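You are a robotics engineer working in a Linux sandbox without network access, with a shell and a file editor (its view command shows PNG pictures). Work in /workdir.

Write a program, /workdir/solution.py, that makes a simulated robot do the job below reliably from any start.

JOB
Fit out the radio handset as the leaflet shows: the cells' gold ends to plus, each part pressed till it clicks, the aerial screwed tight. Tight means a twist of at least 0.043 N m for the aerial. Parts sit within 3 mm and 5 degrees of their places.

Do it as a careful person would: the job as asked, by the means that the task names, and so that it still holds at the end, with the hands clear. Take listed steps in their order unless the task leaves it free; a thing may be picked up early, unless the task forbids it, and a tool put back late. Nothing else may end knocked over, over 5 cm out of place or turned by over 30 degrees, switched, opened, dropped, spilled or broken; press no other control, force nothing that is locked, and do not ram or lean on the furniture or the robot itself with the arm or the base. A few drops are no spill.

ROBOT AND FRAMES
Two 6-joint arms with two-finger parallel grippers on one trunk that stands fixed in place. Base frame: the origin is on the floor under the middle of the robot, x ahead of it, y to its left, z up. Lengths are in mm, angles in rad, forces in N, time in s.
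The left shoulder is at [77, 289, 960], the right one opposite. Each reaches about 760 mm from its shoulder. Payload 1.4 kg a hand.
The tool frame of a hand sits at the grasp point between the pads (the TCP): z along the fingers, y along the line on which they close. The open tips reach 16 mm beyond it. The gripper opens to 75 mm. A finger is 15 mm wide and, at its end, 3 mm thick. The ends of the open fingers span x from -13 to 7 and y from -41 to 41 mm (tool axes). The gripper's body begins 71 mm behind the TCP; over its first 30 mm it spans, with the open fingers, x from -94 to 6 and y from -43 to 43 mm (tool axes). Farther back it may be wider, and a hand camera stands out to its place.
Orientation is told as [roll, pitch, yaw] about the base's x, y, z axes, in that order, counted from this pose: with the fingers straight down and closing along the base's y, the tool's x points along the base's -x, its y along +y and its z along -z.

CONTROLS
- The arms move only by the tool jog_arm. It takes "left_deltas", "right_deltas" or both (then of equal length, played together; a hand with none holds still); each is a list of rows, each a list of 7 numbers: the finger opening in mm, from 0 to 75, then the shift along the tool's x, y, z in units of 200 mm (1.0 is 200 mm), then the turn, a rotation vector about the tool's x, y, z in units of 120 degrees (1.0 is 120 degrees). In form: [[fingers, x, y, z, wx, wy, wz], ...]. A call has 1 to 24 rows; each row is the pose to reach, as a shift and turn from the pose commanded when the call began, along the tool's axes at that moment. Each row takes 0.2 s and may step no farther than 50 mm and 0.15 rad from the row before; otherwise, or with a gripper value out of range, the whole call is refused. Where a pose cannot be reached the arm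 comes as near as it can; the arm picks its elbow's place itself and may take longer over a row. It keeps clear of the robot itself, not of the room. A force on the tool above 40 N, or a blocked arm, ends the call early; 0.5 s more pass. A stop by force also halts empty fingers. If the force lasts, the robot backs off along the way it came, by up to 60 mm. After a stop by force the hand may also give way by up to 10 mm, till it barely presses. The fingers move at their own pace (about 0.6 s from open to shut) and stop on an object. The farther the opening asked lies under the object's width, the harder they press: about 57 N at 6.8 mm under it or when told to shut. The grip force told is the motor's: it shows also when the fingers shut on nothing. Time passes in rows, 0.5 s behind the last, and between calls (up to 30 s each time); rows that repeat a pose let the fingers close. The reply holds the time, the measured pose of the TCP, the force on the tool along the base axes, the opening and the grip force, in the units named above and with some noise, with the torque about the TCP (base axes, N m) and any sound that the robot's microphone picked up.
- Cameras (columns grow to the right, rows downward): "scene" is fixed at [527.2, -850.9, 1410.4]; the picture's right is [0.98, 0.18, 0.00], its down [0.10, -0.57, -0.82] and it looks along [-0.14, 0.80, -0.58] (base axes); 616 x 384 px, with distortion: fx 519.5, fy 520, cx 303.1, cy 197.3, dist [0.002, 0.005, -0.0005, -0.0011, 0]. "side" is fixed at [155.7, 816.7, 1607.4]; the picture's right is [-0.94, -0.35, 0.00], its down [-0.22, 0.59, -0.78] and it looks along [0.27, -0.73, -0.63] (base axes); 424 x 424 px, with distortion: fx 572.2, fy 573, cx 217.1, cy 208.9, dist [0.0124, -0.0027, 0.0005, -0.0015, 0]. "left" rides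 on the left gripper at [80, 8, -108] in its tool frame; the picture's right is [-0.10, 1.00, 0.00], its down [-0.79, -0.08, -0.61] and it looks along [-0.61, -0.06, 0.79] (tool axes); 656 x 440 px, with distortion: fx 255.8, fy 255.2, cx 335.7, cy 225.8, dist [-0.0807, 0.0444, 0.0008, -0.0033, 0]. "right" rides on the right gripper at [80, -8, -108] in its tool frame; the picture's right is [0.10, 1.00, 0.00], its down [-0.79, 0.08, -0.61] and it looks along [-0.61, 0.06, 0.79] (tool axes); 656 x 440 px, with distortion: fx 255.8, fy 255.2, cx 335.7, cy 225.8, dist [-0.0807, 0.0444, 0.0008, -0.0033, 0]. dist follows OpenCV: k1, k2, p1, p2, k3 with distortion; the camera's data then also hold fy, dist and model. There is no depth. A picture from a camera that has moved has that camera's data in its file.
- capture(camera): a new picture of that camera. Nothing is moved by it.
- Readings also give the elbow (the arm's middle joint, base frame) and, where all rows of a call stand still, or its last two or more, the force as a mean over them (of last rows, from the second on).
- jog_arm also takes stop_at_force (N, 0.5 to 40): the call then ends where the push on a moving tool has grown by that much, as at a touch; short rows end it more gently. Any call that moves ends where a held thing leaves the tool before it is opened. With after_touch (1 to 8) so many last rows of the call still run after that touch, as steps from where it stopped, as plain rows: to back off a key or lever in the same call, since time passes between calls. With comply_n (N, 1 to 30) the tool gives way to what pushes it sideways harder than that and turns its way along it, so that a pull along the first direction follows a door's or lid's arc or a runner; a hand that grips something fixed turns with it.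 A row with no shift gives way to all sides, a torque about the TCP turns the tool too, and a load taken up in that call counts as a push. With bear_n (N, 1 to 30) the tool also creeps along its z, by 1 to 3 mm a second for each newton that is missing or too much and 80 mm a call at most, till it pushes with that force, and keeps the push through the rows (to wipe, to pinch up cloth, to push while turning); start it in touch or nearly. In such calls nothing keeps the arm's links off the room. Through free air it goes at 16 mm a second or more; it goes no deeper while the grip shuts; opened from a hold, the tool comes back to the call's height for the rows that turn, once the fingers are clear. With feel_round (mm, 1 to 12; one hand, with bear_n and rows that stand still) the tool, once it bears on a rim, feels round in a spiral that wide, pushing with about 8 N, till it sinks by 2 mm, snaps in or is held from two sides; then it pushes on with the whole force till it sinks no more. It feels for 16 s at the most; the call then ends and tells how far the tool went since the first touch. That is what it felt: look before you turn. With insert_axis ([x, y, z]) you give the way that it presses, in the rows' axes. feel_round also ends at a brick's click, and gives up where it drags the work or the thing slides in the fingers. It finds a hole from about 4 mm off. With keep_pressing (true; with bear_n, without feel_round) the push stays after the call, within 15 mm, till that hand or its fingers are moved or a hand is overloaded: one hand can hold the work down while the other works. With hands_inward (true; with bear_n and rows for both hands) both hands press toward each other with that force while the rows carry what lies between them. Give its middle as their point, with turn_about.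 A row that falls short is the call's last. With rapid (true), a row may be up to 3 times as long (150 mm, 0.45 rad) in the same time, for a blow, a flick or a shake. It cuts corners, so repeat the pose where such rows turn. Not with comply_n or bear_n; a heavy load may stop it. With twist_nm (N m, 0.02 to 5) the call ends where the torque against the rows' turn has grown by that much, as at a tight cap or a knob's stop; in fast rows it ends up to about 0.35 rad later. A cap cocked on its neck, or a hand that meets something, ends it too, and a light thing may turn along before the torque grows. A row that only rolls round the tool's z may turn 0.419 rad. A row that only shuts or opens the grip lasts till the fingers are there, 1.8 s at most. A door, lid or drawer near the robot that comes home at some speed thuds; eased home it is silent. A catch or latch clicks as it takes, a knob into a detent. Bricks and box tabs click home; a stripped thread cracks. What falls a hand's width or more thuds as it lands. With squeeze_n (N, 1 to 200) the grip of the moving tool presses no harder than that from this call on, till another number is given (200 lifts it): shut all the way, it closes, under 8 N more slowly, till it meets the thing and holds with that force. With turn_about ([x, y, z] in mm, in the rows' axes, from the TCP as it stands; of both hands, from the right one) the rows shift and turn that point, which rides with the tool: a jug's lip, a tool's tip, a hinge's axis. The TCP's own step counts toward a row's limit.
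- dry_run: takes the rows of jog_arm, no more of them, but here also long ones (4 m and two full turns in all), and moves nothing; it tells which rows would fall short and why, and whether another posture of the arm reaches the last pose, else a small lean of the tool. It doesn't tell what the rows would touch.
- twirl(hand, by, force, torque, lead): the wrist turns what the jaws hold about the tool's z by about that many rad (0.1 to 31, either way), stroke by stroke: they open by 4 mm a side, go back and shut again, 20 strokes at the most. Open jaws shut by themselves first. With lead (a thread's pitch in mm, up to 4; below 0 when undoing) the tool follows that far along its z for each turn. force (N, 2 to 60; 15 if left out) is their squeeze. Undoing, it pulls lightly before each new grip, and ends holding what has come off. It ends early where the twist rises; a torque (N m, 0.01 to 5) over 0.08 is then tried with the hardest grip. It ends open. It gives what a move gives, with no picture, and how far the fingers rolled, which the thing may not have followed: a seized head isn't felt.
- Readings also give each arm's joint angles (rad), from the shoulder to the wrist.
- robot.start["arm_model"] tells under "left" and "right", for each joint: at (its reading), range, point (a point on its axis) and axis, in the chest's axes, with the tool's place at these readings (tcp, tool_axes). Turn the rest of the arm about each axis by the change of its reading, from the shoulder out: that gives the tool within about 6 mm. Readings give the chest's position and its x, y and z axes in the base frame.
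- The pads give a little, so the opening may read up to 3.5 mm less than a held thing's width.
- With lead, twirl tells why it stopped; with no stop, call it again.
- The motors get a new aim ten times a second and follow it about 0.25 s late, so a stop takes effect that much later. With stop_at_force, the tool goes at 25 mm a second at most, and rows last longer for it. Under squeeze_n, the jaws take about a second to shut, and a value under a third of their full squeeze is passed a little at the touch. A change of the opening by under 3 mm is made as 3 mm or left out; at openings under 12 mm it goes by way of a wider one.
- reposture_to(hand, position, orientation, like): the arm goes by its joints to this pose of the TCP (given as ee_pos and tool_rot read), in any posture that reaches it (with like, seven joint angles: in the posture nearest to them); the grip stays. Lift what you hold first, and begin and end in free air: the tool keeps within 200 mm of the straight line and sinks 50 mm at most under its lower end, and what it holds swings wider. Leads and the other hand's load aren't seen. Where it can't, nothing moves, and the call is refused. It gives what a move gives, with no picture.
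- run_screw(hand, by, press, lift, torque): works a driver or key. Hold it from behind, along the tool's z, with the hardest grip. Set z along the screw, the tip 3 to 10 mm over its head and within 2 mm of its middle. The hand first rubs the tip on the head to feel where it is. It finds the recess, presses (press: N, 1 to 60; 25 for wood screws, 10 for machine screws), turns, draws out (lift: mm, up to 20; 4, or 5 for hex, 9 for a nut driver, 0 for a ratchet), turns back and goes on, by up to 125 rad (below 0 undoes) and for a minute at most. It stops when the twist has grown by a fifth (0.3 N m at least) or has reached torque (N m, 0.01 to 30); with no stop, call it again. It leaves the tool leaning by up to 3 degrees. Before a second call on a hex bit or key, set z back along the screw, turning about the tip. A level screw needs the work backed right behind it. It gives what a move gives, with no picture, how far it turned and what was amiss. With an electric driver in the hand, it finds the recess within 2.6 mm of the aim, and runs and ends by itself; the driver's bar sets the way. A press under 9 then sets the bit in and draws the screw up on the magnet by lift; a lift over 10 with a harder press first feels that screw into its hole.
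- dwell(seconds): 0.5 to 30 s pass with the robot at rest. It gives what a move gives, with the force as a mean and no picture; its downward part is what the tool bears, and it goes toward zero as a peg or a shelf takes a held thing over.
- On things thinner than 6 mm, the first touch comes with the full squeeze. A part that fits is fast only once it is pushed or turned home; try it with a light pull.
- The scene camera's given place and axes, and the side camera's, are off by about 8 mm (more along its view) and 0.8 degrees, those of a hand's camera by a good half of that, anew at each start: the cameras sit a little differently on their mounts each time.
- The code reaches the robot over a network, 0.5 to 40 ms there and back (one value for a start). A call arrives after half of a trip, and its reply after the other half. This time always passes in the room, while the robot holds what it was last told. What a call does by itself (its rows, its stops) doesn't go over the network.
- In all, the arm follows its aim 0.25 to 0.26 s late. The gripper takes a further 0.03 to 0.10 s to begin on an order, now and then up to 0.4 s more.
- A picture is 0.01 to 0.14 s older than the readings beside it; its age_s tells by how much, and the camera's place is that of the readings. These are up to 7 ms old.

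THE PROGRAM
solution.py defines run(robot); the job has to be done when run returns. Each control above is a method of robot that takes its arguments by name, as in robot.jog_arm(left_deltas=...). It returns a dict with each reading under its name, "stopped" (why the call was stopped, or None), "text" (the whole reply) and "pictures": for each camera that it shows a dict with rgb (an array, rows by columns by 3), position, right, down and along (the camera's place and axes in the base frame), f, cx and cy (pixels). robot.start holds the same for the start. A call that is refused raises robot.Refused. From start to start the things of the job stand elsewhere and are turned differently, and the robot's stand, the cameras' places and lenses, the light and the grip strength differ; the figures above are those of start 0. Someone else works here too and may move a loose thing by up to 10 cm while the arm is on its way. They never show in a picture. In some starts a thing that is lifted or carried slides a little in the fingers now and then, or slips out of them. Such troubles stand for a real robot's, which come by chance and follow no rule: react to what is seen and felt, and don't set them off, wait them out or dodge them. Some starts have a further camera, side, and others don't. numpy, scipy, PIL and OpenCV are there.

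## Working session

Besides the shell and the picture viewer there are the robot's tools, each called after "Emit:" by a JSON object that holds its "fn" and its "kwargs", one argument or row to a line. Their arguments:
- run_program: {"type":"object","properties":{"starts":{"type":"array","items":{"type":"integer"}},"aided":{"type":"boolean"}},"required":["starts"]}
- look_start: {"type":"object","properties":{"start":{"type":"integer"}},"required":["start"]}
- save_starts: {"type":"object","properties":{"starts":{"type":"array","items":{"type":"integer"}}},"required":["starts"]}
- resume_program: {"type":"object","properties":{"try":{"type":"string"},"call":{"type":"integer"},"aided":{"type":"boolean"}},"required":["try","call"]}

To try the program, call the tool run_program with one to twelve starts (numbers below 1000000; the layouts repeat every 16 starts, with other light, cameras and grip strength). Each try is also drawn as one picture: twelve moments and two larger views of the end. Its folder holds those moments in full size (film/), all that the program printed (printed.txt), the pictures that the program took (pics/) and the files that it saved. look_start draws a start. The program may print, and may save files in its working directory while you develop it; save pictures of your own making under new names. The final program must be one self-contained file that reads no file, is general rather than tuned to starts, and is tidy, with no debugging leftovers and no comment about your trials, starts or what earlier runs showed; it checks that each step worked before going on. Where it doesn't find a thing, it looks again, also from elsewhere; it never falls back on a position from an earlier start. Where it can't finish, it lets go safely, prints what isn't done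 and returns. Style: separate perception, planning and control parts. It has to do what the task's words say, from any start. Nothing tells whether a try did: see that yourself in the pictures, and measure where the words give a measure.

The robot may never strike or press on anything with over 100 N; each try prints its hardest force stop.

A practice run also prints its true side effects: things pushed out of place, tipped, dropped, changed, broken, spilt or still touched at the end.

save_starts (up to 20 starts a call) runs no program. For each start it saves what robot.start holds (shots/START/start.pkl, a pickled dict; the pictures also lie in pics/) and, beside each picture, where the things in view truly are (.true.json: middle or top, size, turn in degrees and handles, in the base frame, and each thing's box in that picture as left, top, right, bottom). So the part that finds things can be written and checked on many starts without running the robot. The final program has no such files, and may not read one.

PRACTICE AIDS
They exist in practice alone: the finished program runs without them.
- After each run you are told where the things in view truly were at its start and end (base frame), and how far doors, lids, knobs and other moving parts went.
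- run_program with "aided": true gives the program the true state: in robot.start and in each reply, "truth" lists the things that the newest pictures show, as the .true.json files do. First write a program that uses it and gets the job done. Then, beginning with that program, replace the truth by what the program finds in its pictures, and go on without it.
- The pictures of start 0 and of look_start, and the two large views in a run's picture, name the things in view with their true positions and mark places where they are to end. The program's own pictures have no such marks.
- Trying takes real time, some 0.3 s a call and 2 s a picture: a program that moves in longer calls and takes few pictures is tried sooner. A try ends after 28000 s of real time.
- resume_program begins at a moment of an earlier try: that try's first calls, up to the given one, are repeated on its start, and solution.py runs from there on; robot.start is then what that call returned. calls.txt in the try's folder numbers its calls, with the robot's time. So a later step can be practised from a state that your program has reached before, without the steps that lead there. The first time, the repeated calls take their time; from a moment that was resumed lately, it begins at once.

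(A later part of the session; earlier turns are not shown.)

```bash
cd /workdir && ls && wc -l src/* && ls runs | tail -20 && for s in 16 19 28 29 30 31; do echo == $s; ls -la runs/043_start$s; tail -5 runs/043_start$s/log.txt; done; free -m; df -h /workdir | tail -1
```

```text
__pycache__
exp
pics
runs
shots
solution.py
src
start0
tmp
tools
    14 src/00_head.py
   162 src/10_geometry.py
   139 src/20_view.py
   163 src/21_handset.py
   109 src/23_outline.py
    24 src/24_hand.py
   137 src/25_calibration.py
   207 src/26_parts.py
    91 src/27_room.py
    54 src/30_survey.py
   216 src/31_clearance.py
   276 src/32_holds.py
   220 src/40_arm.py
   191 src/45_bench.py
   357 src/50_job.py
  2360 total
038_start8
038_start9
039_start9
040_start9
041_start0
041_start11
041_start12
041_start13
041_start14
041_start15
041_start6
042_start13
043_start16
043_start17
043_start18
043_start19
043_start28
043_start29
043_start30
043_start31
== 16
total 144
drwxr-xr-x  4 agent agent   4096 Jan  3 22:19 .
drwxr-xr-x 84 agent agent   4096 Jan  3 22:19 ..
drwxr-xr-x  2 agent agent   4096 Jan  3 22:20 .link
-rw-r--r--  1 agent agent    348 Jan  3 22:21 log.txt
drwxr-xr-x  2 agent agent   4096 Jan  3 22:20 pics
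-rw-r--r--  1 agent agent      0 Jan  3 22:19 printed.txt
-rw-r--r--  1 agent agent 125468 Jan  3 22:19 solution.py
  found cell [([545.0, -258.0, 745.0], 0.72), ([527.0, -179.0, 745.0], 0.68)]
  found cover [([455.0, 127.0, 749.0], 0.93)]
  found crystal [([372.0, -51.0, 742.0], 0.97)]
  found red knob [([329.0, 30.0, 748.0], 1.0)]
  found blue knob [([361.0, 154.0, 748.0], 0.99)]
== 19
total 144
drwxr-xr-x  4 agent agent   4096 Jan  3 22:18 .
drwxr-xr-x 84 agent agent   4096 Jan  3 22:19 ..
drwxr-xr-x  2 agent agent   4096 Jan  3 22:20 .link
-rw-r--r--  1 agent agent    344 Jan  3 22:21 log.txt
drwxr-xr-x  2 agent agent   4096 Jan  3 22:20 pics
-rw-r--r--  1 agent agent      0 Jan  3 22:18 printed.txt
-rw-r--r--  1 agent agent 125468 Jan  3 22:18 solution.py
  found cell [([502.0, -134.0, 747.0], 0.85), ([632.0, -16.0, 747.0], 0.72)]
  found cover [([610.0, 294.0, 752.0], 1.0)]
  found crystal [([395.0, 237.0, 745.0], 1.0)]
  found red knob [([560.0, 220.0, 751.0], 0.98)]
  found blue knob [([656.0, 172.0, 751.0], 1.0)]
== 28
total 144
drwxr-xr-x  4 agent agent   4096 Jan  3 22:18 .
drwxr-xr-x 84 agent agent   4096 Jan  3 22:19 ..
drwxr-xr-x  2 agent agent   4096 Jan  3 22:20 .link
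-rw-r--r--  1 agent agent    390 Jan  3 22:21 log.txt
drwxr-xr-x  2 agent agent   4096 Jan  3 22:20 pics
-rw-r--r--  1 agent agent      0 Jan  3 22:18 printed.txt
-rw-r--r--  1 agent agent 125468 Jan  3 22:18 solution.py
  found cover [([520.0, 26.0, 752.0], 1.0)]
  found crystal [([549.0, 188.0, 745.0], 1.0)]
  found red knob [([537.0, 144.0, 750.0], 1.0)]
  found blue knob [([620.0, 83.0, 750.0], 1.0)]
  found aerial [([292.0, -89.0, 799.0], 0.98)]
== 29
total 144
drwxr-xr-x  4 agent agent   4096 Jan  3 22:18 .
drwxr-xr-x 84 agent agent   4096 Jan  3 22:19 ..
drwxr-xr-x  2 agent agent   4096 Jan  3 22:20 .link
-rw-r--r--  1 agent agent    342 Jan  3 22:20 log.txt
drwxr-xr-x  2 agent agent   4096 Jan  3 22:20 pics
-rw-r--r--  1 agent agent      0 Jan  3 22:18 printed.txt
-rw-r--r--  1 agent agent 125468 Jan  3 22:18 solution.py
  found cell [([595.0, -16.0, 746.0], 0.89), ([381.0, -3.0, 746.0], 0.88)]
  found cover [([575.0, 86.0, 751.0], 0.85)]
  found crystal [([346.0, 275.0, 743.0], 1.0)]
  found red knob [([497.0, 254.0, 749.0], 1.0)]
  found blue knob [([342.0, 68.0, 749.0], 0.99)]
== 30
total 144
drwxr-xr-x  4 agent agent   4096 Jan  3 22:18 .
drwxr-xr-x 84 agent agent   4096 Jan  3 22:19 ..
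drwxr-xr-x  2 agent agent   4096 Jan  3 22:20 .link
-rw-r--r--  1 agent agent    392 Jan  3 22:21 log.txt
drwxr-xr-x  2 agent agent   4096 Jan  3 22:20 pics
-rw-r--r--  1 agent agent      0 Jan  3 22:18 printed.txt
-rw-r--r--  1 agent agent 125468 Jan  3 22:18 solution.py
  found cover [([599.0, 97.0, 749.0], 0.98)]
  found crystal [([363.0, 63.0, 742.0], 0.98)]
  found red knob [([528.0, 244.0, 748.0], 1.0)]
  found blue knob [([441.0, 133.0, 748.0], 0.96)]
  found aerial [([517.0, -165.0, 796.0], 1.0)]
== 31
total 144
drwxr-xr-x  4 agent agent   4096 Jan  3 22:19 .
drwxr-xr-x 84 agent agent   4096 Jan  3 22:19 ..
drwxr-xr-x  2 agent agent   4096 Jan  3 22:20 .link
-rw-r--r--  1 agent agent    345 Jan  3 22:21 log.txt
drwxr-xr-x  2 agent agent   4096 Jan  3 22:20 pics
-rw-r--r--  1 agent agent      0 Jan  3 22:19 printed.txt
-rw-r--r--  1 agent agent 125468 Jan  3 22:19 solution.py
  found cell [([400.0, -135.0, 746.0], 0.84), ([623.0, -112.0, 746.0], 0.82)]
  found cover [([536.0, 216.0, 750.0], 1.0)]
  found crystal [([446.0, 199.0, 743.0], 0.99)]
  found red knob [([390.0, 268.0, 749.0], 1.0)]
  found blue knob [([404.0, 185.0, 749.0], 1.0)]
               total        used        free      shared  buff/cache   available
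Mem:            3984         352        3653          13         202        3632
Swap:              0           0           0
/dev/vda        252G  5.8G   76G   8% /
```

```bash
cd /workdir && cat src/00_head.py src/10_geometry.py src/20_view.py src/21_handset.py
```

```text
"""Fits out the radio handset: two cells, cover, crystal, two stick knobs, aerial."""
import collections
import contextlib
import copy
import functools
import itertools
import operator

import cv2
import numpy as np
from scipy import linalg, ndimage, optimize
from scipy.spatial.transform import Rotation


# ======================================================================================
# Geometry and kinematics. Poses are 4 x 4 matrices in mm; most helpers take batches.
# ======================================================================================

X, Y, Z = np.eye(3)
FINGERS_DOWN = np.diag([-1.0, 1.0, -1.0])
SIDES = {"left": 1, "right": -1}
JOINT_LOW = np.array([-2.58, -1.535, 0.55, -1.535, 0.035, -2.059])
JOINT_HIGH = np.array([3.01, 2.059, 3.054, 1.535, 3.106, 2.059])
ARM_BASE = np.array([60.0, 300.0, 960.0])
SHOULDER, UPPER_ARM, FOREARM, WRIST, HAND = 20.0, 264.0, (245.0, 60.0), 74.0, (166.3, 44.0)


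def unit(v):
    return v / np.maximum(np.linalg.norm(v, axis=-1, keepdims=True), 1e-12)


def pose(rotation=np.eye(3), position=(0.0, 0.0, 0.0)):
    rotation, position = np.asarray(rotation, float), np.asarray(position, float)
    out = np.zeros(np.broadcast_shapes(rotation.shape[:-2], position.shape[:-1]) + (4, 4))
    out[..., :3, :3], out[..., :3, 3], out[..., 3, 3] = rotation, position, 1.0
    return out


def shift(x=0.0, y=0.0, z=0.0):
    return pose(position=np.stack(np.broadcast_arrays(x, y, z), -1))


def turn(axis, angle):
    """Pose that turns about an axis through the origin."""
    vector = np.asarray(axis, float) * np.asarray(angle, float)[..., None]
    matrix = Rotation.from_rotvec(vector.reshape(-1, 3)).as_matrix()
    return pose(matrix.reshape(vector.shape[:-1] + (3, 3)))


def about(point, angle):
    """Pose that turns about the upright through a point."""
    return pose(position=point) @ turn(Z, angle) @ pose(position=-point)


def twist(v):
    """Pose from three shifts and a rotation vector."""
    v = np.asarray(v, float)
    return pose(position=v[..., :3]) @ turn(v[..., 3:], 1.0)


def untwist(T):
    vector = Rotation.from_matrix(T[..., :3, :3].reshape(-1, 3, 3)).as_rotvec()
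    return np.concatenate([T[..., :3, 3], vector.reshape(T.shape[:-2] + (3,))], -1)


def inverse(T):
    back = np.swapaxes(T[..., :3, :3], -1, -2)
    return pose(back, -(back @ T[..., :3, 3:])[..., 0])


def apply(T, points):
    """Points (... x 3) under one pose, or points (n x 3) under a batch of poses."""
    offset = T[:3, 3] if T.ndim == 2 else T[..., None, :3, 3]
    return np.asarray(points, float) @ np.swapaxes(T[..., :3, :3], -1, -2) + offset


def blend(start, end, fractions):
    """Poses along the straight way from start to end."""
    fractions = np.asarray(fractions, float)
    turning = untwist(inverse(start) @ end)[3:]
    way = start @ turn(turning, fractions)
    way[..., :3, 3] = start[:3, 3] + fractions[..., None] * (end - start)[:3, 3]
    return way


def tilt_of(T):
    """Angle between a pose's z axis and the upright."""
    return np.arccos(np.clip(T[..., 2, 2], -1.0, 1.0))


def heading_of(T):
    return np.arctan2(T[..., 1, 0], T[..., 0, 0])


def link_poses(side, q):
    """Frames of the six joints and of the tool."""
    sign, q = SIDES[side], np.moveaxis(np.asarray(q, float), -1, 0)
    steps = (pose(position=ARM_BASE * (1, sign, 1)) @ turn(-sign * Z, q[0]),
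             shift(x=SHOULDER) @ turn(Y, q[1]),
             shift(z=UPPER_ARM) @ turn(Y, q[2] - np.pi / 2),
             shift(FOREARM[0], 0.0, FOREARM[1]) @ turn(Y, q[3]),
             shift(x=WRIST) @ turn(sign * Z, q[4] - np.pi / 2),
             turn(-sign * X, q[5]),
             shift(HAND[0], 0.0, -HAND[1]) @ turn(Y, np.pi / 2))
    return list(itertools.accumulate(steps, np.matmul))


def forward(side, q):
    return link_poses(side, q)[-1]


def jacobian(side, q):
    """Shift and turn of the tool (base axes) for each joint."""
    sign, frames = SIDES[side], link_poses(side, q)
    axes = np.stack([f[..., :3, :3] @ a for f, a in zip(frames, (-sign * Z, Y, Y, Y, sign * Z, -sign * X))], -2)
    levers = np.stack([frames[-1][..., :3, 3] - f[..., :3, 3] for f in frames[:6]], -2)
    return np.swapaxes(np.concatenate([np.cross(axes, levers), axes], -1), -1, -2)


def backward(side, T):
    """Elbow-up joint angles for tool poses; NaN where they are out of reach."""
    sign, x, z = SIDES[side], T[..., :3, 0], T[..., :3, 2]
    wrist = T[..., :3, 3] - HAND[1] * x - HAND[0] * z - ARM_BASE * (1, sign, 1)
    azimuth = np.arctan2(wrist[..., 1], wrist[..., 0])
    out = unit(wrist * (1, 1, 0))
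    across = np.cross(Z, out)
    pitch = np.arctan2(-z[..., 2], (z * out).sum(-1))
    along = np.cos(pitch)[..., None] * out - np.sin(pitch)[..., None] * Z
    knuckle = wrist - WRIST * along
    radius, height, forearm = (knuckle * out).sum(-1) - SHOULDER, knuckle[..., 2], np.hypot(*FOREARM)
    cosine = (radius ** 2 + height ** 2 - UPPER_ARM ** 2 - forearm ** 2) / (2 * UPPER_ARM * forearm)
    bend = np.arccos(np.where(np.abs(cosine) <= 1, cosine, np.nan))
    lean = np.arctan2(radius, height) - np.arctan2(forearm * np.sin(bend), UPPER_ARM + forearm * np.cos(bend))
    elbow = bend + np.arctan2(FOREARM[1], FOREARM[0])
    under = np.cross(across, along)
    roll = np.arctan2((np.cross(under, x) * z).sum(-1), (under * x).sum(-1))
    swing = np.arcsin(np.clip((z * across).sum(-1), -1, 1))
    return np.stack([-sign * azimuth, lean, elbow, pitch - lean - elbow + np.pi / 2,
                     np.pi / 2 + sign * swing, -sign * roll], -1)


def read_motors(side, T, q):
    """The joint angles that best agree with both the reading T of the tool's pose and their own, coarser reading q."""
    weights = np.repeat([1 / 0.1, 1 / 0.0005], 3)
    slopes, now = weights[:, None] * jacobian(side, q), forward(side, q)
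    errors = weights * np.append((T - now)[:3, 3], untwist(T @ inverse(now))[3:])
    return q + np.linalg.solve(slopes.T @ slopes + spread([0.001] * 6), slopes.T @ errors)


def joint_room(q):
    """Distance of the nearest joint from its limit; -1 where there is no posture."""
    return np.nan_to_num(np.minimum(q - JOINT_LOW, JOINT_HIGH - q).min(-1), nan=-1.0)


def robust_fit(residuals, start, steps, prior, rounds=4):
    """Gauss-Newton fit that discounts outliers.

    residuals maps a batch of parameter vectors to errors in standard deviations, prior is the
    information on the parameters' being zero. Returns the parameters, the information that the
    errors gave on them, and the last errors."""
    x, steps = np.array(start, float), np.asarray(steps, float)
    for _ in range(rounds):
        errors = residuals(x + np.vstack([np.zeros(len(x)), np.diag(steps)]))
        slopes = (errors[1:] - errors[0]) / steps[:, None]
        scale = max(2.0, 2.0 * np.median(np.abs(errors[0])))
        weighted = slopes / (1 + (errors[0] / scale) ** 2)
        information = weighted @ slopes.T
        x -= np.linalg.solve(information + prior, weighted @ errors[0] + prior @ x)
    return x, information, residuals(x[None])[0]


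def spread(*sigmas):
    """Information matrix of independent parameters with these standard deviations."""
    return np.diag(1.0 / np.square(np.hstack(sigmas)))


# ======================================================================================
# Perception: pictures
# ======================================================================================

# hue and its tolerance in degrees, range of saturation, range of brightness
COLOURS = {
    "red": (0, 13, 0.38, 1.0, 0.15, 9.0),
    "blue": (221, 16, 0.30, 1.0, 0.15, 9.0),
    "orange": (22, 6.5, 0.45, 1.0, 0.35, 9.0),
    "wood": (31, 6, 0.28, 0.60, 0.45, 9.0),
    "gold": (46, 10, 0.38, 1.0, 0.30, 9.0),
    "green": (138, 42, 0.11, 1.0, 0.12, 0.75),
    "black": (0, 180, 0.0, 0.25, 0.0, 0.47),
    "dark": (0, 180, 0.0, 1.0, 0.0, 0.50),
    "pale": (0, 180, 0.0, 0.16, 0.55, 9.0),
}


def white_of(picture):
    """The colour that bright, pale surfaces have in a picture."""
    sample = cv2.blur(np.asarray(picture["rgb"], np.float32), (5, 5))[::4, ::4].reshape(-1, 3)
    level = sample.mean(-1)
    pale = (np.ptp(sample, axis=-1) < 0.35 * level) & (sample.max(-1) < 250)
    if pale.sum() > 100:
        sample, level = sample[pale], level[pale]
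    return np.maximum(np.median(sample[level >= 0.6 * np.percentile(level, 97)], 0), 1.0)


class View:
    """A white-balanced picture, its lens, and the pose of the camera that took it."""

    def __init__(self, picture, white=None):
        self.focal = np.array([picture["f"], picture.get("fy", picture["f"])])
        self.centre = np.array([picture["cx"], picture["cy"]])
        self.dist = np.array(picture.get("dist", np.zeros(5)), float)
        axes = np.array([picture["right"], picture["down"], picture["along"]], float).T
        self.pose = pose(Rotation.from_matrix(axes).as_matrix(), picture["position"])
        self._paint(picture["rgb"] / (white_of(picture) if white is None else white))

    def _paint(self, rgb):
        self.rgb = np.float32(rgb)
        self.grey = self.rgb.mean(-1)
        self.hsv = np.moveaxis(cv2.cvtColor(cv2.GaussianBlur(self.rgb, (0, 0), 0.8), cv2.COLOR_RGB2HSV), -1, 0)
        self.hidden, self.lookalikes = np.zeros(self.grey.shape, np.uint8), {}
        self._masks, self._likenesses = {}, {}

    def repainted(self, rgb):
        """Another picture through the same lens, in the camera's own frame."""
        other = self.placed(np.eye(4))
        other._paint(rgb)
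        return other

    def placed(self, T):
        """The same view in a frame in which its camera has pose T."""
        other = copy.copy(self)
        other.pose = T
        return other

    def pixels(self, points):
        """Pixels of points given in the camera's frame."""
        k1, k2, p1, p2, k3 = self.dist
        x, y = np.moveaxis(np.clip(points[..., :2] / np.maximum(points[..., 2:], 1e-3), -3, 3), -1, 0)
        r2 = x * x + y * y
        gain = 1 + r2 * (k1 + r2 * (k2 + r2 * k3))
        return self.centre + self.focal * np.stack([x * gain + 2 * p1 * x * y + p2 * (r2 + 2 * x * x),
                                                    y * gain + 2 * p2 * x * y + p1 * (r2 + 2 * y * y)], -1)

    def project(self, points):
        return self.pixels(apply(inverse(self.pose), points))

    def rays(self, pixels):
        """Directions, in the camera's frame, in which these pixels look."""
        pixels = np.asarray(pixels, float)
        lens = np.array([[self.focal[0], 0, self.centre[0]], [0, self.focal[1], self.centre[1]], [0, 0, 1]])
        flat = cv2.undistortPointsIter(pixels.reshape(-1, 1, 2), lens, self.dist, None, None, (3, 30, 1e-8))
        return np.concatenate([flat.reshape(pixels.shape), np.ones(pixels.shape[:-1] + (1,))], -1)

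    def on_level(self, pixels, height):
        """Points at this height that the pixels show."""
        rays = self.rays(pixels) @ self.pose[:3, :3].T
        return self.pose[:3, 3] + rays * (height - self.pose[2, 3]) / np.minimum(rays[..., 2:], -1e-3)

    def inside(self, pixels, margin=2):
        size = np.array(self.grey.shape[::-1])
        return ((pixels >= margin) & (pixels <= size - 1 - margin)).all(-1)

    @staticmethod
    def sample(image, pixels):
        """Values of an image at a two-dimensional array of pixels."""
        return cv2.remap(image, pixels.astype(np.float32), None, cv2.INTER_LINEAR, borderMode=cv2.BORDER_REPLICATE)

    def mask(self, colour):
        """255 where the picture has this colour, else 0."""
        if colour not in self._masks:
            hue, width, dull, vivid, dark, bright = COLOURS[colour]
            h, s, v = self.hsv
            match = (np.abs((h - hue + 180) % 360 - 180) <= width) & (s >= dull) & (s <= vivid)
            match &= (v >= dark) & (v <= bright)
            self._masks[colour] = np.uint8(255) * match
        return self._masks[colour]

    def likeness(self, colour):
        """How near each pixel comes to a colour, from 0 to 1, in shade as in light."""
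        if colour not in self._likenesses:
            hue, width, dull, vivid, _, bright = COLOURS[colour]
            h, s, v = self.hsv
            self._likenesses[colour] = (ramp(np.abs((h - hue + 180) % 360 - 180), 1.8 * width, width)
                                        * ramp(s, 0.35 * dull - 0.01, 1.1 * dull) * ramp(s, 1.6 * vivid, vivid)
                                        * ramp(v, 1.6 * bright, 0.6 * bright))
        return self._likenesses[colour]

    def covered_by(self, solids):
        """255 where these convex solids show, or nearly."""
        cover = np.zeros_like(self.hidden)
        for points in solids:
            if apply(inverse(self.pose), points)[:, 2].min() > 10:
                cv2.fillConvexPoly(cover, cv2.convexHull(np.int32(np.round(self.project(points)))), 255)
        return cv2.dilate(cover, np.ones((5, 5), np.uint8))

    def hide(self, solids, lookalikes=()):
        """A copy of the view that is blind where these solids are, and blind to a colour where its lookalikes are."""
        other = copy.copy(self)
        other.hidden = self.hidden | self.covered_by(solids)
        other.lookalikes = {colour: self.covered_by(alike) for colour, alike in lookalikes}
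        return other

    def blind_to(self, colour):
        return self.hidden | self.lookalikes[colour] if colour in self.lookalikes else self.hidden


def ramp(values, none, full):
    return np.clip((values - none) / (full - none), 0, 1)


def peak_offset(before, top, after):
    """Where a parabola through three neighbouring values has its top."""
    return np.clip(0.5 * (before - after) / np.minimum(before - 2 * top + after, -1e-9), -1, 1)


# ======================================================================================
# Perception: the handset. Its frame lies on the table under its middle, with x toward the
# blue stick and y toward the aerial.
# ======================================================================================

FACE = 30.0
RINGS = {"red": np.array([-60.0, -8.0, FACE]), "blue": np.array([60.0, -8.0, FACE])}
RING_PLACES = np.array(list(RINGS.values()))
RING_RADIUS = 18.92
RING_TINT = {"red": np.float32([1.0, -0.5, -0.5]), "blue": np.float32([-0.8, -0.2, 1.0])}
# text, middle, width and height of the lettering on the face
WORDS = (("CRYSTAL", -40.16, 28.29, 30.3, 4.9), ("AERIAL", -0.28, 25.28, 26.9, 5.1),
         ("TWIN", 32.98, 40.17, 20.8, 5.9), ("STICK", 58.73, 40.21, 24.4, 5.9),
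         ("DRIVE", -60.28, -35.75, 22.6, 5.4), ("TURN", 59.55, -35.80, 20.8, 5.5))
# where a letter's ink begins and ends, and where the next letter begins, in hundredths of the type's size
LETTERS = dict(A=(2, 70, 72), C=(4, 70, 72), D=(7, 68, 72), E=(7, 63, 67), I=(7, 21, 28), K=(7, 71, 72),
               L=(7, 58, 61), N=(7, 65, 72), R=(7, 70, 72), S=(3, 63, 67), T=(1, 60, 61), U=(6, 66, 72),
               V=(1, 66, 67), W=(0, 94, 94), Y=(2, 65, 67))
KERNING = dict(RY=4, TA=7)
PRINT_STEP = 0.4


def face_grid(x, y, columns, rows):
    """Points of the face in a patch of so many steps to each side of (x, y)."""
    u, v = np.meshgrid(np.arange(-columns, columns + 1), np.arange(rows, -rows - 1, -1))
    return np.stack([x + PRINT_STEP * u, y + PRINT_STEP * v, np.full(u.shape, FACE)], -1)


@functools.cache
def lettering(text, width, height):
    """The ink of a word of this size, with a small border round it."""
    sheet, at = np.zeros((150, 100 * len(text) + 80), np.uint8), 40
    for index, letter in enumerate(text):
        glyph = cv2.putText(np.zeros((140, 160), np.uint8), letter, (20, 115), cv2.FONT_HERSHEY_SIMPLEX, 4, 255, 16)
        (left, top, wide, high), (begin, end, advance) = cv2.boundingRect(glyph), LETTERS[letter]
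        sheet[40:110, at + begin:at + end] |= cv2.resize(glyph[top:top + high, left:left + wide], (end - begin, 70))
        at += advance - KERNING.get(text[index:index + 2], 0)
    left, top, wide, high = cv2.boundingRect(sheet)
    grid = face_grid(0, 0, int((width / 2 + 1.5) / PRINT_STEP), int((height / 2 + 1.2) / PRINT_STEP))
    return View.sample(cv2.GaussianBlur(np.float32(sheet / 255), (0, 0), 2.5),
                       grid[..., :2] * (wide / width, -high / height) + (left + wide / 2 - 0.5, top + high / 2 - 0.5))


def match_ink(grey, seen, pattern):
    """For each place of a pattern in a patch: how well it matches the thin dark marks where the patch is seen,
    and the share of its ink that is seen."""
    def total(image, weights):
        return cv2.matchTemplate(image, weights, cv2.TM_CCORR)

    ground = cv2.morphologyEx(grey, cv2.MORPH_CLOSE, np.ones((9, 9), np.uint8))
    ink, ones = seen * (ground - grey), np.ones_like(pattern)
    area, marks, shown = total(seen, ones) + 1, total(ink, ones), total(seen, pattern)
    power = (total(ink ** 2, ones) - marks ** 2 / area) * (total(seen, pattern ** 2) - shown ** 2 / area)
    return (total(ink, pattern) - marks * shown / area) / np.sqrt(np.abs(power) + 1e-3), shown / pattern.sum()


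def find_words(view, to_camera, reach):
    """Places on the face and pixels of the words that show, at least in part, within reach mm of where they should."""
    places, pixels, margin = [], [], int(reach / PRINT_STEP) + 2
    for text, x, y, width, height in WORDS:
        pattern = lettering(text, width, height)
        face = face_grid(x, y, pattern.shape[1] // 2 + margin, pattern.shape[0] // 2 + margin)
        grid = view.pixels(apply(to_camera, face))
        zoom = [np.linalg.norm(np.diff(grid, axis=a), axis=-1).mean() for a in (1, 0)]
        seen = np.float32(view.inside(grid, 1) & (view.sample(view.hidden, grid) == 0))
        if min(zoom) < 0.16 or not seen[margin:-margin, margin:-margin].any():
            continue
        pattern = cv2.GaussianBlur(pattern, (0, 0), 0.8 / zoom[0], sigmaY=0.8 / zoom[1])
        pattern = cv2.morphologyEx(pattern, cv2.MORPH_TOPHAT, np.ones((9, 9), np.uint8))
        score, share = match_ink(view.sample(view.grey, grid), seen, pattern)
        _, best, _, (column, row) = cv2.minMaxLoc(score * (share * width > 12))
        if best > max(0.6, 0.76 - 0.5 * min(zoom)) and 0 < column < 2 * margin and 0 < row < 2 * margin:
            du = column + peak_offset(*score[row, column - 1:column + 2]) - margin
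            dv = row + peak_offset(*score[row - 1:row + 2, column]) - margin
            places.append(face[margin:-margin, margin:-margin][seen[margin:-margin, margin:-margin] > 0].mean(0))
            pixels.append(view.pixels(apply(to_camera, places[-1] + (du * PRINT_STEP, -dv * PRINT_STEP, 0))))
    return np.reshape(places, (-1, 3)), np.reshape(pixels, (-1, 2))


def find_ring_edges(view, to_camera, reach):
    """Places, pixels and outward directions in the picture of points on the coloured rings' rims."""
    angles = np.linspace(0, 2 * np.pi, 32, endpoint=False)
    spokes = np.stack([np.cos(angles), np.sin(angles), 0 * angles], -1)
    radii = RING_RADIUS + np.arange(-reach - 2.4, reach + 2.5, 0.2)
    rows, found = np.arange(len(angles)), []
    for colour, middle in RINGS.items():
        grid = view.pixels(apply(to_camera, middle + spokes[:, None] * radii[:, None]))
        rgb = ndimage.gaussian_filter1d(view.sample(view.rgb, grid), 2.5, axis=1)
        tint, grey = rgb @ RING_TINT[colour], rgb.min(-1)
        fall = -np.gradient(tint, axis=1)
        at = 12 + fall[:, 12:-12].argmax(1)
        inner, outer = tint[rows, at - 10], tint[rows, at + 10]
        good = ((inner - outer > 0.12) & (outer < 0.5 * inner) & (grey[rows, at + 10] > 1.2 * grey[rows, at - 10])
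                & (at > 12) & (at < len(radii) - 13) & view.inside(grid).all(1)
                & (view.sample(view.hidden, grid)[rows, at] == 0))
        radius = radii[at] + 0.2 * peak_offset(*(fall[rows, at + k] for k in (-1, 0, 1)))
        places = middle + RING_RADIUS * spokes
        along = view.pixels(apply(to_camera, places + np.cross(Z, spokes))) - view.pixels(apply(to_camera, places))
        found.append(np.hstack([places, view.pixels(apply(to_camera, middle + radius[:, None] * spokes)),
                                unit(along[:, ::-1] * (1, -1))])[good])
    return np.split(np.vstack(found), (3, 5), axis=1)


def track_handset(view, camera, doubt, least=12):
    """Refines a camera's pose in the handset's frame, which may be off by doubt mm.

    Returns the pose and the information on its twist, or None if too little of the face shows:
    a point of a ring counts one toward the least that is needed, a word six."""
    prior, x = spread([2 * doubt] * 3, [doubt / 100] * 3), np.zeros(6)
    for reach in (doubt, max(doubt / 2, 2.5), 2.0, 1.5):
        to_camera = inverse(camera @ twist(x))
        words, word_pixels = find_words(view, to_camera, reach)
        rim, rim_pixels, outward = find_ring_edges(view, to_camera, reach)
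        if 6 * len(words) + len(rim) < 0.75 * least:
            return None

        def residuals(xs):
            shown = view.pixels(apply(inverse(camera @ twist(xs)), np.vstack([words, rim])))
            return np.hstack([(shown[:, :len(words)] - word_pixels).reshape(len(xs), -1) / 0.25,
                              ((shown[:, len(words):] - rim_pixels) * outward).sum(-1) / 0.5])

        x, information, errors = robust_fit(residuals, x, [0.01] * 3 + [1e-4] * 3, prior)
    words_met = (np.abs(errors[:2 * len(words)]).reshape(-1, 2).max(1) < 3).sum()
    rim_met = (np.abs(errors[2 * len(words):]) < 2).sum()
    if words_met < 1 or 6 * words_met + rim_met < max(least, 0.6 * (6 * len(words) + len(rim))):
        return None
    return camera @ twist(x), information


def ring_blobs(view, colour):
    """Middle pixels and long radii of the blobs of a colour that surround something dark."""
    mask = view.mask(colour)
    blobs = []
    for contour in cv2.findContours(mask, cv2.RETR_EXTERNAL, cv2.CHAIN_APPROX_NONE)[0]:
        hull = cv2.convexHull(contour)
        if len(hull) >= 6 and cv2.contourArea(hull) > 80:
            filled = cv2.fillConvexPoly(np.zeros_like(mask), hull, 1) > 0
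            if 0.2 < mask[filled].mean() / 255 < 0.85:
                middle, axes, _ = cv2.fitEllipse(hull)
                blobs.append((middle, max(axes) / 2))
    return blobs


def find_handset(view):
    """Searches the whole picture; returns what track_handset does, for a handset that lies flat."""
    for (red, red_size), (blue, blue_size) in itertools.product(ring_blobs(view, "red"), ring_blobs(view, "blue")):
        rays = view.rays([red, blue]) @ view.pose[:3, :3].T
        if unit(rays)[:, 2].max() > -0.25:
            continue
        rays /= -rays[:, 2:]
        span = rays[1] - rays[0]
        rays *= np.linalg.norm(RINGS["blue"] - RINGS["red"]) / max(np.linalg.norm(span), 1e-6)
        radii = np.array([red_size, blue_size]) * (rays @ view.pose[:3, 2]) / view.focal[0]
        if (np.abs(np.log(radii / RING_RADIUS)) > 0.45).any():
            continue
        handset = (pose(position=view.pose[:3, 3] + rays[0]) @ turn(Z, np.arctan2(span[1], span[0]))
                   @ pose(position=-RINGS["red"]))
        found = track_handset(view, inverse(handset) @ view.pose, 7.0, 26)
        if found and tilt_of(view.pose @ inverse(found[0])) < 0.2:
            return found
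    return None
```

```bash
cd /workdir && cat src/23_outline.py src/24_hand.py src/25_calibration.py
```

```text
# ======================================================================================
# Perception: outlines of the parts
# ======================================================================================

def lathe(*rings):
    """Points of a round solid about z, from the heights and radii of its rings."""
    angles = np.linspace(0, 2 * np.pi, 28, endpoint=False)
    return np.vstack([np.stack([r * np.cos(angles), r * np.sin(angles), np.full(len(angles), z)], -1)
                      for z, r in rings])


def block(*spans):
    """Corners of a box from its span along each axis."""
    return np.array(list(itertools.product(*spans)), float)


def outline(view, T, pieces):
    """Points on the visible edges of convex pieces at pose T; a piece without a colour only hides others.

    Yields for each stretch its colour, the points in the part's frame, their pixels, and the directions in
    the picture in which the colour ends."""
    shown = [view.project(apply(T, points)) for _, points in pieces]
    corners = [cv2.convexHull(p.astype(np.float32), returnPoints=False)[:, 0] for p in shown]
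    distances = [np.linalg.norm(apply(T, points.mean(0)) - view.pose[:3, 3]) for _, points in pieces]
    for index, (colour, points) in enumerate(pieces):
        if colour is None:
            continue
        ring = np.append(corners[index], corners[index][0])
        sides = np.diff(shown[index][ring], axis=0)
        run = np.append(0, np.cumsum(np.linalg.norm(sides, axis=1)))
        count = int(np.clip(run[-1] / 2, 12, 80))
        at = (np.arange(count) + 0.5) * run[-1] / count
        places = np.stack([np.interp(at, run, points[ring, k]) for k in range(3)], -1)
        outward = unit(sides[np.clip(np.searchsorted(run, at) - 1, 0, len(sides) - 1)][:, ::-1] * (1, -1))
        pixels = view.project(apply(T, places))
        stretches = [[colour, 1, np.ones(count, bool)]]
        for other, (other_colour, _) in enumerate(pieces):
            if other != index:
                hull = shown[other][corners[other]].astype(np.float32)
                depth = np.array([cv2.pointPolygonTest(hull, p, True) for p in (pixels + 1.5 * outward).tolist()])
                stretches[0][2] &= depth < -1
                if other_colour not in (None, colour) and distances[other] > distances[index]:
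                    stretches.append([other_colour, -1, depth > 2.5])
        for shade, sign, keep in stretches:
            keep = keep & view.inside(pixels, 4) & (view.sample(view.blind_to(shade), pixels[None])[0] == 0)
            if keep.any():
                yield shade, places[keep], pixels[keep], sign * outward[keep]


def edge_offsets(view, colour, pixels, outward, reach):
    """How far out from each pixel a patch of this colour ends; NaN where it does not nearby."""
    steps = np.arange(-reach - 2.5, reach + 2.6, 0.5)
    like = view.sample(view.likeness(colour), pixels[:, None] + outward[:, None] * steps[:, None])
    fall = (like[:, :-8] + like[:, 2:-6] - like[:, 6:-2] - like[:, 8:]) / 2
    ends = (fall[:, 1:-1] > 0.2) & (fall[:, 1:-1] >= np.maximum(fall[:, :-2], fall[:, 2:]))
    middles = steps[5:-5]
    offsets, found = middles[(ends * fall[:, 1:-1] / (1 + (middles / reach) ** 2)).argmax(1)], ends.any(1)
    window = np.linspace(-2.5, 2.5, 11)
    for _ in range(3):
        rgb = view.sample(view.rgb, pixels[:, None] + outward[:, None] * (offsets[:, None] + window)[..., None])
        beyond = rgb[:, -2:].mean(1, keepdims=True)
        contrast = rgb[:, :2].mean(1, keepdims=True) - beyond
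        strength = np.maximum((contrast ** 2).sum(-1), 1e-6)
        share = np.clip(((rgb - beyond) * contrast).sum(-1) / strength, 0, 1)
        offsets = offsets + 5.5 * (share.mean(1) - 0.5)
    return np.where(found & (strength[:, 0] > 0.03), offsets, np.nan)


def fit_outline(views, pieces, guess, prior, reach, slack=0.01):
    """Moves a part from a guessed pose till its outline meets the edges in the views.

    prior is the information on a twist in the axes of the views' frame, about the part's origin;
    reach is how many mm the guess may be off, slack by how many the views may disagree. Returns
    the pose, the share of the outline that met an edge less the share that lies within a larger
    patch, and the information gained."""
    anchor = pose(position=guess[:3, 3])
    zooms = [view.focal[0] / np.linalg.norm(view.pose[:3, 3] - guess[:3, 3]) for view in views]
    # each view has a shift of its own, and a swelling of its outlines
    prior = linalg.block_diag(prior, spread(*[(slack * zoom, slack * zoom, 0.4) for zoom in zooms]))

    def moved(xs):
        return anchor @ twist(xs[..., :6]) @ inverse(anchor) @ guess

    x = np.zeros(len(prior))
    for millimetres in (reach, reach / 2, 1.5, 1.0):
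        edges, sought, spilt = [], 0, 0
        for index, (view, zoom) in enumerate(zip(views, zooms)):
            own = slice(6 + 3 * index, 8 + 3 * index)
            for colour, places, pixels, outward in outline(view, moved(x), pieces):
                pixels = pixels + x[own]
                offsets = edge_offsets(view, colour, pixels, outward, np.ceil(max(2.0, millimetres * zoom)))
                good = ~np.isnan(offsets)
                edges.append((view, own, places[good], (pixels + offsets[:, None] * outward)[good], outward[good]))
                sought += len(good)
                spilt += (view.sample(view.mask(colour), (pixels + 3 * outward)[None])[0][~good] > 127).sum()
        if sum(len(edge[2]) for edge in edges) < 8:
            return guess, 0.0, np.zeros((6, 6))

        def residuals(xs):
            poses = moved(xs)
            return np.hstack([((view.project(apply(poses, places)) + xs[:, None, own] - pixels) * outward).sum(-1)
                              + xs[:, None, own.stop] for view, own, places, pixels, outward in edges]) / 0.6

        steps = [0.01] * 3 + [1e-4] * 3 + [0.01] * (len(x) - 6)
        x, information, errors = robust_fit(residuals, x, steps, prior, rounds=3)
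    match = ((np.abs(errors) < 2.1).sum() - spilt) / sought
    return moved(x), match, information[:6, :6]


# ======================================================================================
# Perception: the hand's own shape, in the tool's frame
# ======================================================================================

TIP = 15.3
TIP_MIDDLE = np.array([0.6, 0.0, TIP])
# sections of a finger: z, x of its back and of its front, thickness
FINGER = np.array([[TIP, -4.9, 6.1, 2.9], [0.0, -18.5, 6.5, 5.0], [-13.0, -29.0, 7.0, 7.4], [-20.0, -35.0, 7.0, 9.8],
                   [-38.0, -55.0, 7.0, 17.0], [-55.0, -88.0, 7.0, 24.0], [-71.0, -90.0, 7.0, 24.5]])
PALM = block((-94, 8), (-47, 47), (-101, -60))


def hand_mask(view, mount, opening, margin=2):
    """255 where the hand fills the picture of its own camera."""
    mask = np.zeros(view.grey.shape, np.uint8)
    sections = [block((back, front), (opening / 2, opening / 2 + thick), (z,)) for z, back, front, thick in FINGER]
    solids = [np.vstack(pair) * (1, sign, 1) for pair in itertools.pairwise(sections) for sign in (1, -1)]
    for solid in solids + [PALM]:
        corners = view.pixels(apply(inverse(mount), solid))
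        cv2.fillConvexPoly(mask, cv2.convexHull(np.int32(np.round(corners))), 255)
    mask[int(corners[:, 1].min()) + 60:] = 255
    return cv2.dilate(mask, np.ones((2 * margin + 1,) * 2, np.uint8))


# ======================================================================================
# Perception: where the hands truly are
# ======================================================================================

BACKLASH = np.array([3.4, 1.0, 0.3, 0.8, 1.8, 1.1]) / 1000
WRIST_SAG = (0.0115, 0.0065)
STRETCH = 0.31
# the end of the finger on the tool's +y side, with y counted from its pad
FINGER_END = np.array([[6.1, 0.1, 15.3], [6.1, 2.9, 15.3], [-4.9, 0.1, 15.3], [-18.5, 0.1, 0.0],
                       [7.0, 0.1, -13.0], [7.0, 7.2, -13.0]])


class ArmModel:
    """Turns an arm's motor angles into the true poses of its tool and camera."""

    # how large the errors of the joints' zeros, of the camera's mount and of the arm's base tend to be
    DOUBTS = ([0.006, 0.012, 0.012, 0.05, 0.05, 0.06] + [4, 4, 4, 0.007, 0.007, 0.007]
              + [2.5, 2, 2, 0.012, 0.012, 1e-5])

    def __init__(self, side, told_mount, errors=np.zeros(18)):
        self.side, self.told_mount, self.errors, self.zeros = side, told_mount, errors, errors[..., :6]
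        self.mount = told_mount @ twist(errors[..., 6:12])
        # with the fingers straight down, the tool's place reads about right whatever the wrist's errors
        down, foot = np.array([0, 0, 1, 1, 1, 0]) * np.pi / 2, pose(position=ARM_BASE * (1, SIDES[side], 1))
        self.offset = (forward(side, down) - forward(side, down + self.zeros * (0, 0, 0, 1, 1, 1)))[..., :3, 3]
        self.base = pose(position=self.offset) @ foot @ twist(errors[..., 12:]) @ inverse(foot)

    @staticmethod
    def bending(q, drive):
        """How far the links lie from their motors, which last drove them in these directions."""
        pitch, swing = q[..., 1:4].sum(-1, keepdims=True), q[..., 4:5]
        sag = WRIST_SAG[0] * np.sin(pitch) * np.eye(6)[3] - WRIST_SAG[1] * np.cos(pitch) * np.cos(swing) * np.eye(6)[4]
        return sag - BACKLASH * drive

    def shortened(self, q, share):
        """The posture drawn in by a share of the offset that the arm cannot make good near its full stretch."""
        length, straight = UPPER_ARM + np.hypot(*FOREARM), np.arctan2(FOREARM[1], FOREARM[0])
        span = length * np.cos((q[..., 2] - straight) / 2)
        beyond = self.offset[..., 0] * np.cos(q[..., 0]) - SIDES[self.side] * self.offset[..., 1] * np.sin(q[..., 0])
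        span = span - share * np.maximum(beyond - STRETCH * (length + 7 - span), 0)
        bend = straight + 2 * np.arccos(np.minimum(span / length, 1)) - q[..., 2]
        return q + bend[..., None] * (0, -0.49, 1, -0.51, 0, 0)

    def joints(self, motors, drive):
        return self.shortened(motors, 1.0) + self.zeros + self.bending(motors, drive)

    def motors(self, joints, drive=0.0):
        return self.shortened(joints - self.zeros - self.bending(joints, drive), -1 / (1 - STRETCH))

    def tool(self, joints):
        return self.base @ forward(self.side, joints)

    def camera(self, motors, drive):
        return self.tool(self.joints(motors, drive)) @ self.mount

    def solve(self, tool):
        return backward(self.side, inverse(self.base) @ tool)

    def room(self, joints):
        return joint_room(self.motors(joints))


# a posture, and the camera's pose toward the handset with the information on it
Sighting = collections.namedtuple("Sighting", "side motors drive camera information")


def weigher(information, sigmas):
    """Matrix that scales an error to standard deviations, given further independent noise."""
    gains, axes = np.linalg.eigh(information * np.outer(sigmas, sigmas))
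    return np.sqrt(np.abs(gains) / (1 + np.abs(gains)))[:, None] * axes.T / sigmas


def measure_mount(views, mount, opening):
    """The tool's pose in its camera's frame by the finger ends in the views, and the information on it."""
    view = views[0].repainted(np.percentile([view.rgb for view in views], 70, axis=0))
    finger = FINGER_END + (0, opening / 2, 0)
    tool, met, information = fit_outline([view], [("black", finger), ("black", finger * (1, -1, 1))],
                                         inverse(mount), spread([5] * 3, [0.01] * 3), 8)
    return (tool, information) if met > 0.4 else None


def sight_handset(shots):
    return [Sighting(side, motors, drive, *found) for side, motors, drive, view in shots
            if (found := find_handset(view))]


def mean_handset(models, sightings, table=None):
    """The pose of the handset, flat on the table, on which the sightings agree."""
    poses = np.array([models[s.side].camera(s.motors, s.drive) @ inverse(s.camera) for s in sightings])
    x, y, z = np.median(poses[:, :3, 3], 0)
    return shift(x, y, table or z) @ turn(Z, np.angle(np.exp(1j * heading_of(poses)).sum()))


def calibrate(models, sightings, fingers):
    """Fits the arms' errors to their views of the handset and of their own fingers.

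    Returns the new models, the handset's pose and the typical misfit in standard deviations."""
    rough = mean_handset(models, sightings)
    sightings = [s._replace(information=weigher(s.information, [0.3] * 3 + [0.001] * 3)) for s in sightings]

    def unpack(xs):
        handset = rough @ pose(position=xs[..., :3]) @ turn(Z, xs[..., 3])
        return handset, {side: ArmModel(side, models[side].told_mount, xs[..., 4 + 18 * k:22 + 18 * k])
                         for k, side in enumerate(SIDES)}

    def residuals(xs):
        (handset, fitted), out = unpack(xs[:, None]), []
        for side, model in fitted.items():
            if seen := [np.array(column) for column in zip(*(s[1:] for s in sightings if s.side == side))]:
                misfit = untwist(inverse(handset @ seen[2]) @ model.camera(*seen[:2]))
                out.append(seen[3] @ misfit[..., None])
            if fingers.get(side):
                tool, information = fingers[side]
                misfit = untwist(pose(position=-tool[:3, 3]) @ inverse(pose(tool[:3, :3]) @ model.mount))
                out.append(misfit @ weigher(information, [0.15] * 3 + [0.003] * 3).T)
        return np.hstack([errors.reshape(len(xs), -1) for errors in out])

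    sigmas = np.array([50, 50, 50, 0.2] + 2 * ArmModel.DOUBTS)
    x, _, errors = robust_fit(residuals, 0 * sigmas, 1e-4 * sigmas, spread(sigmas), rounds=12)
    handset, fitted = unpack(x)
    return fitted, handset, np.percentile(np.abs(errors), 80)


def place_handset(view, camera, information, rough, table, doubt):
    """The pose of the handset in the frame of a view, from the camera's pose toward it and from
    its lying flat on the table within doubt mm of a rough pose."""
    weights = weigher(information, [0.02] * 3 + [1e-4] * 3)
    rough = shift(*rough[:2, 3], table) @ turn(Z, heading_of(rough))

    def residuals(xs):
        return untwist(inverse(rough @ twist(xs) @ camera) @ view.pose) @ weights.T

    prior = spread([doubt, doubt, 0.8, 0.006, 0.006, doubt / 120])
    first = untwist(inverse(rough) @ view.pose @ inverse(camera))
    return rough @ twist(robust_fit(residuals, first, [0.01] * 3 + [1e-4] * 3, prior, rounds=5)[0])
```

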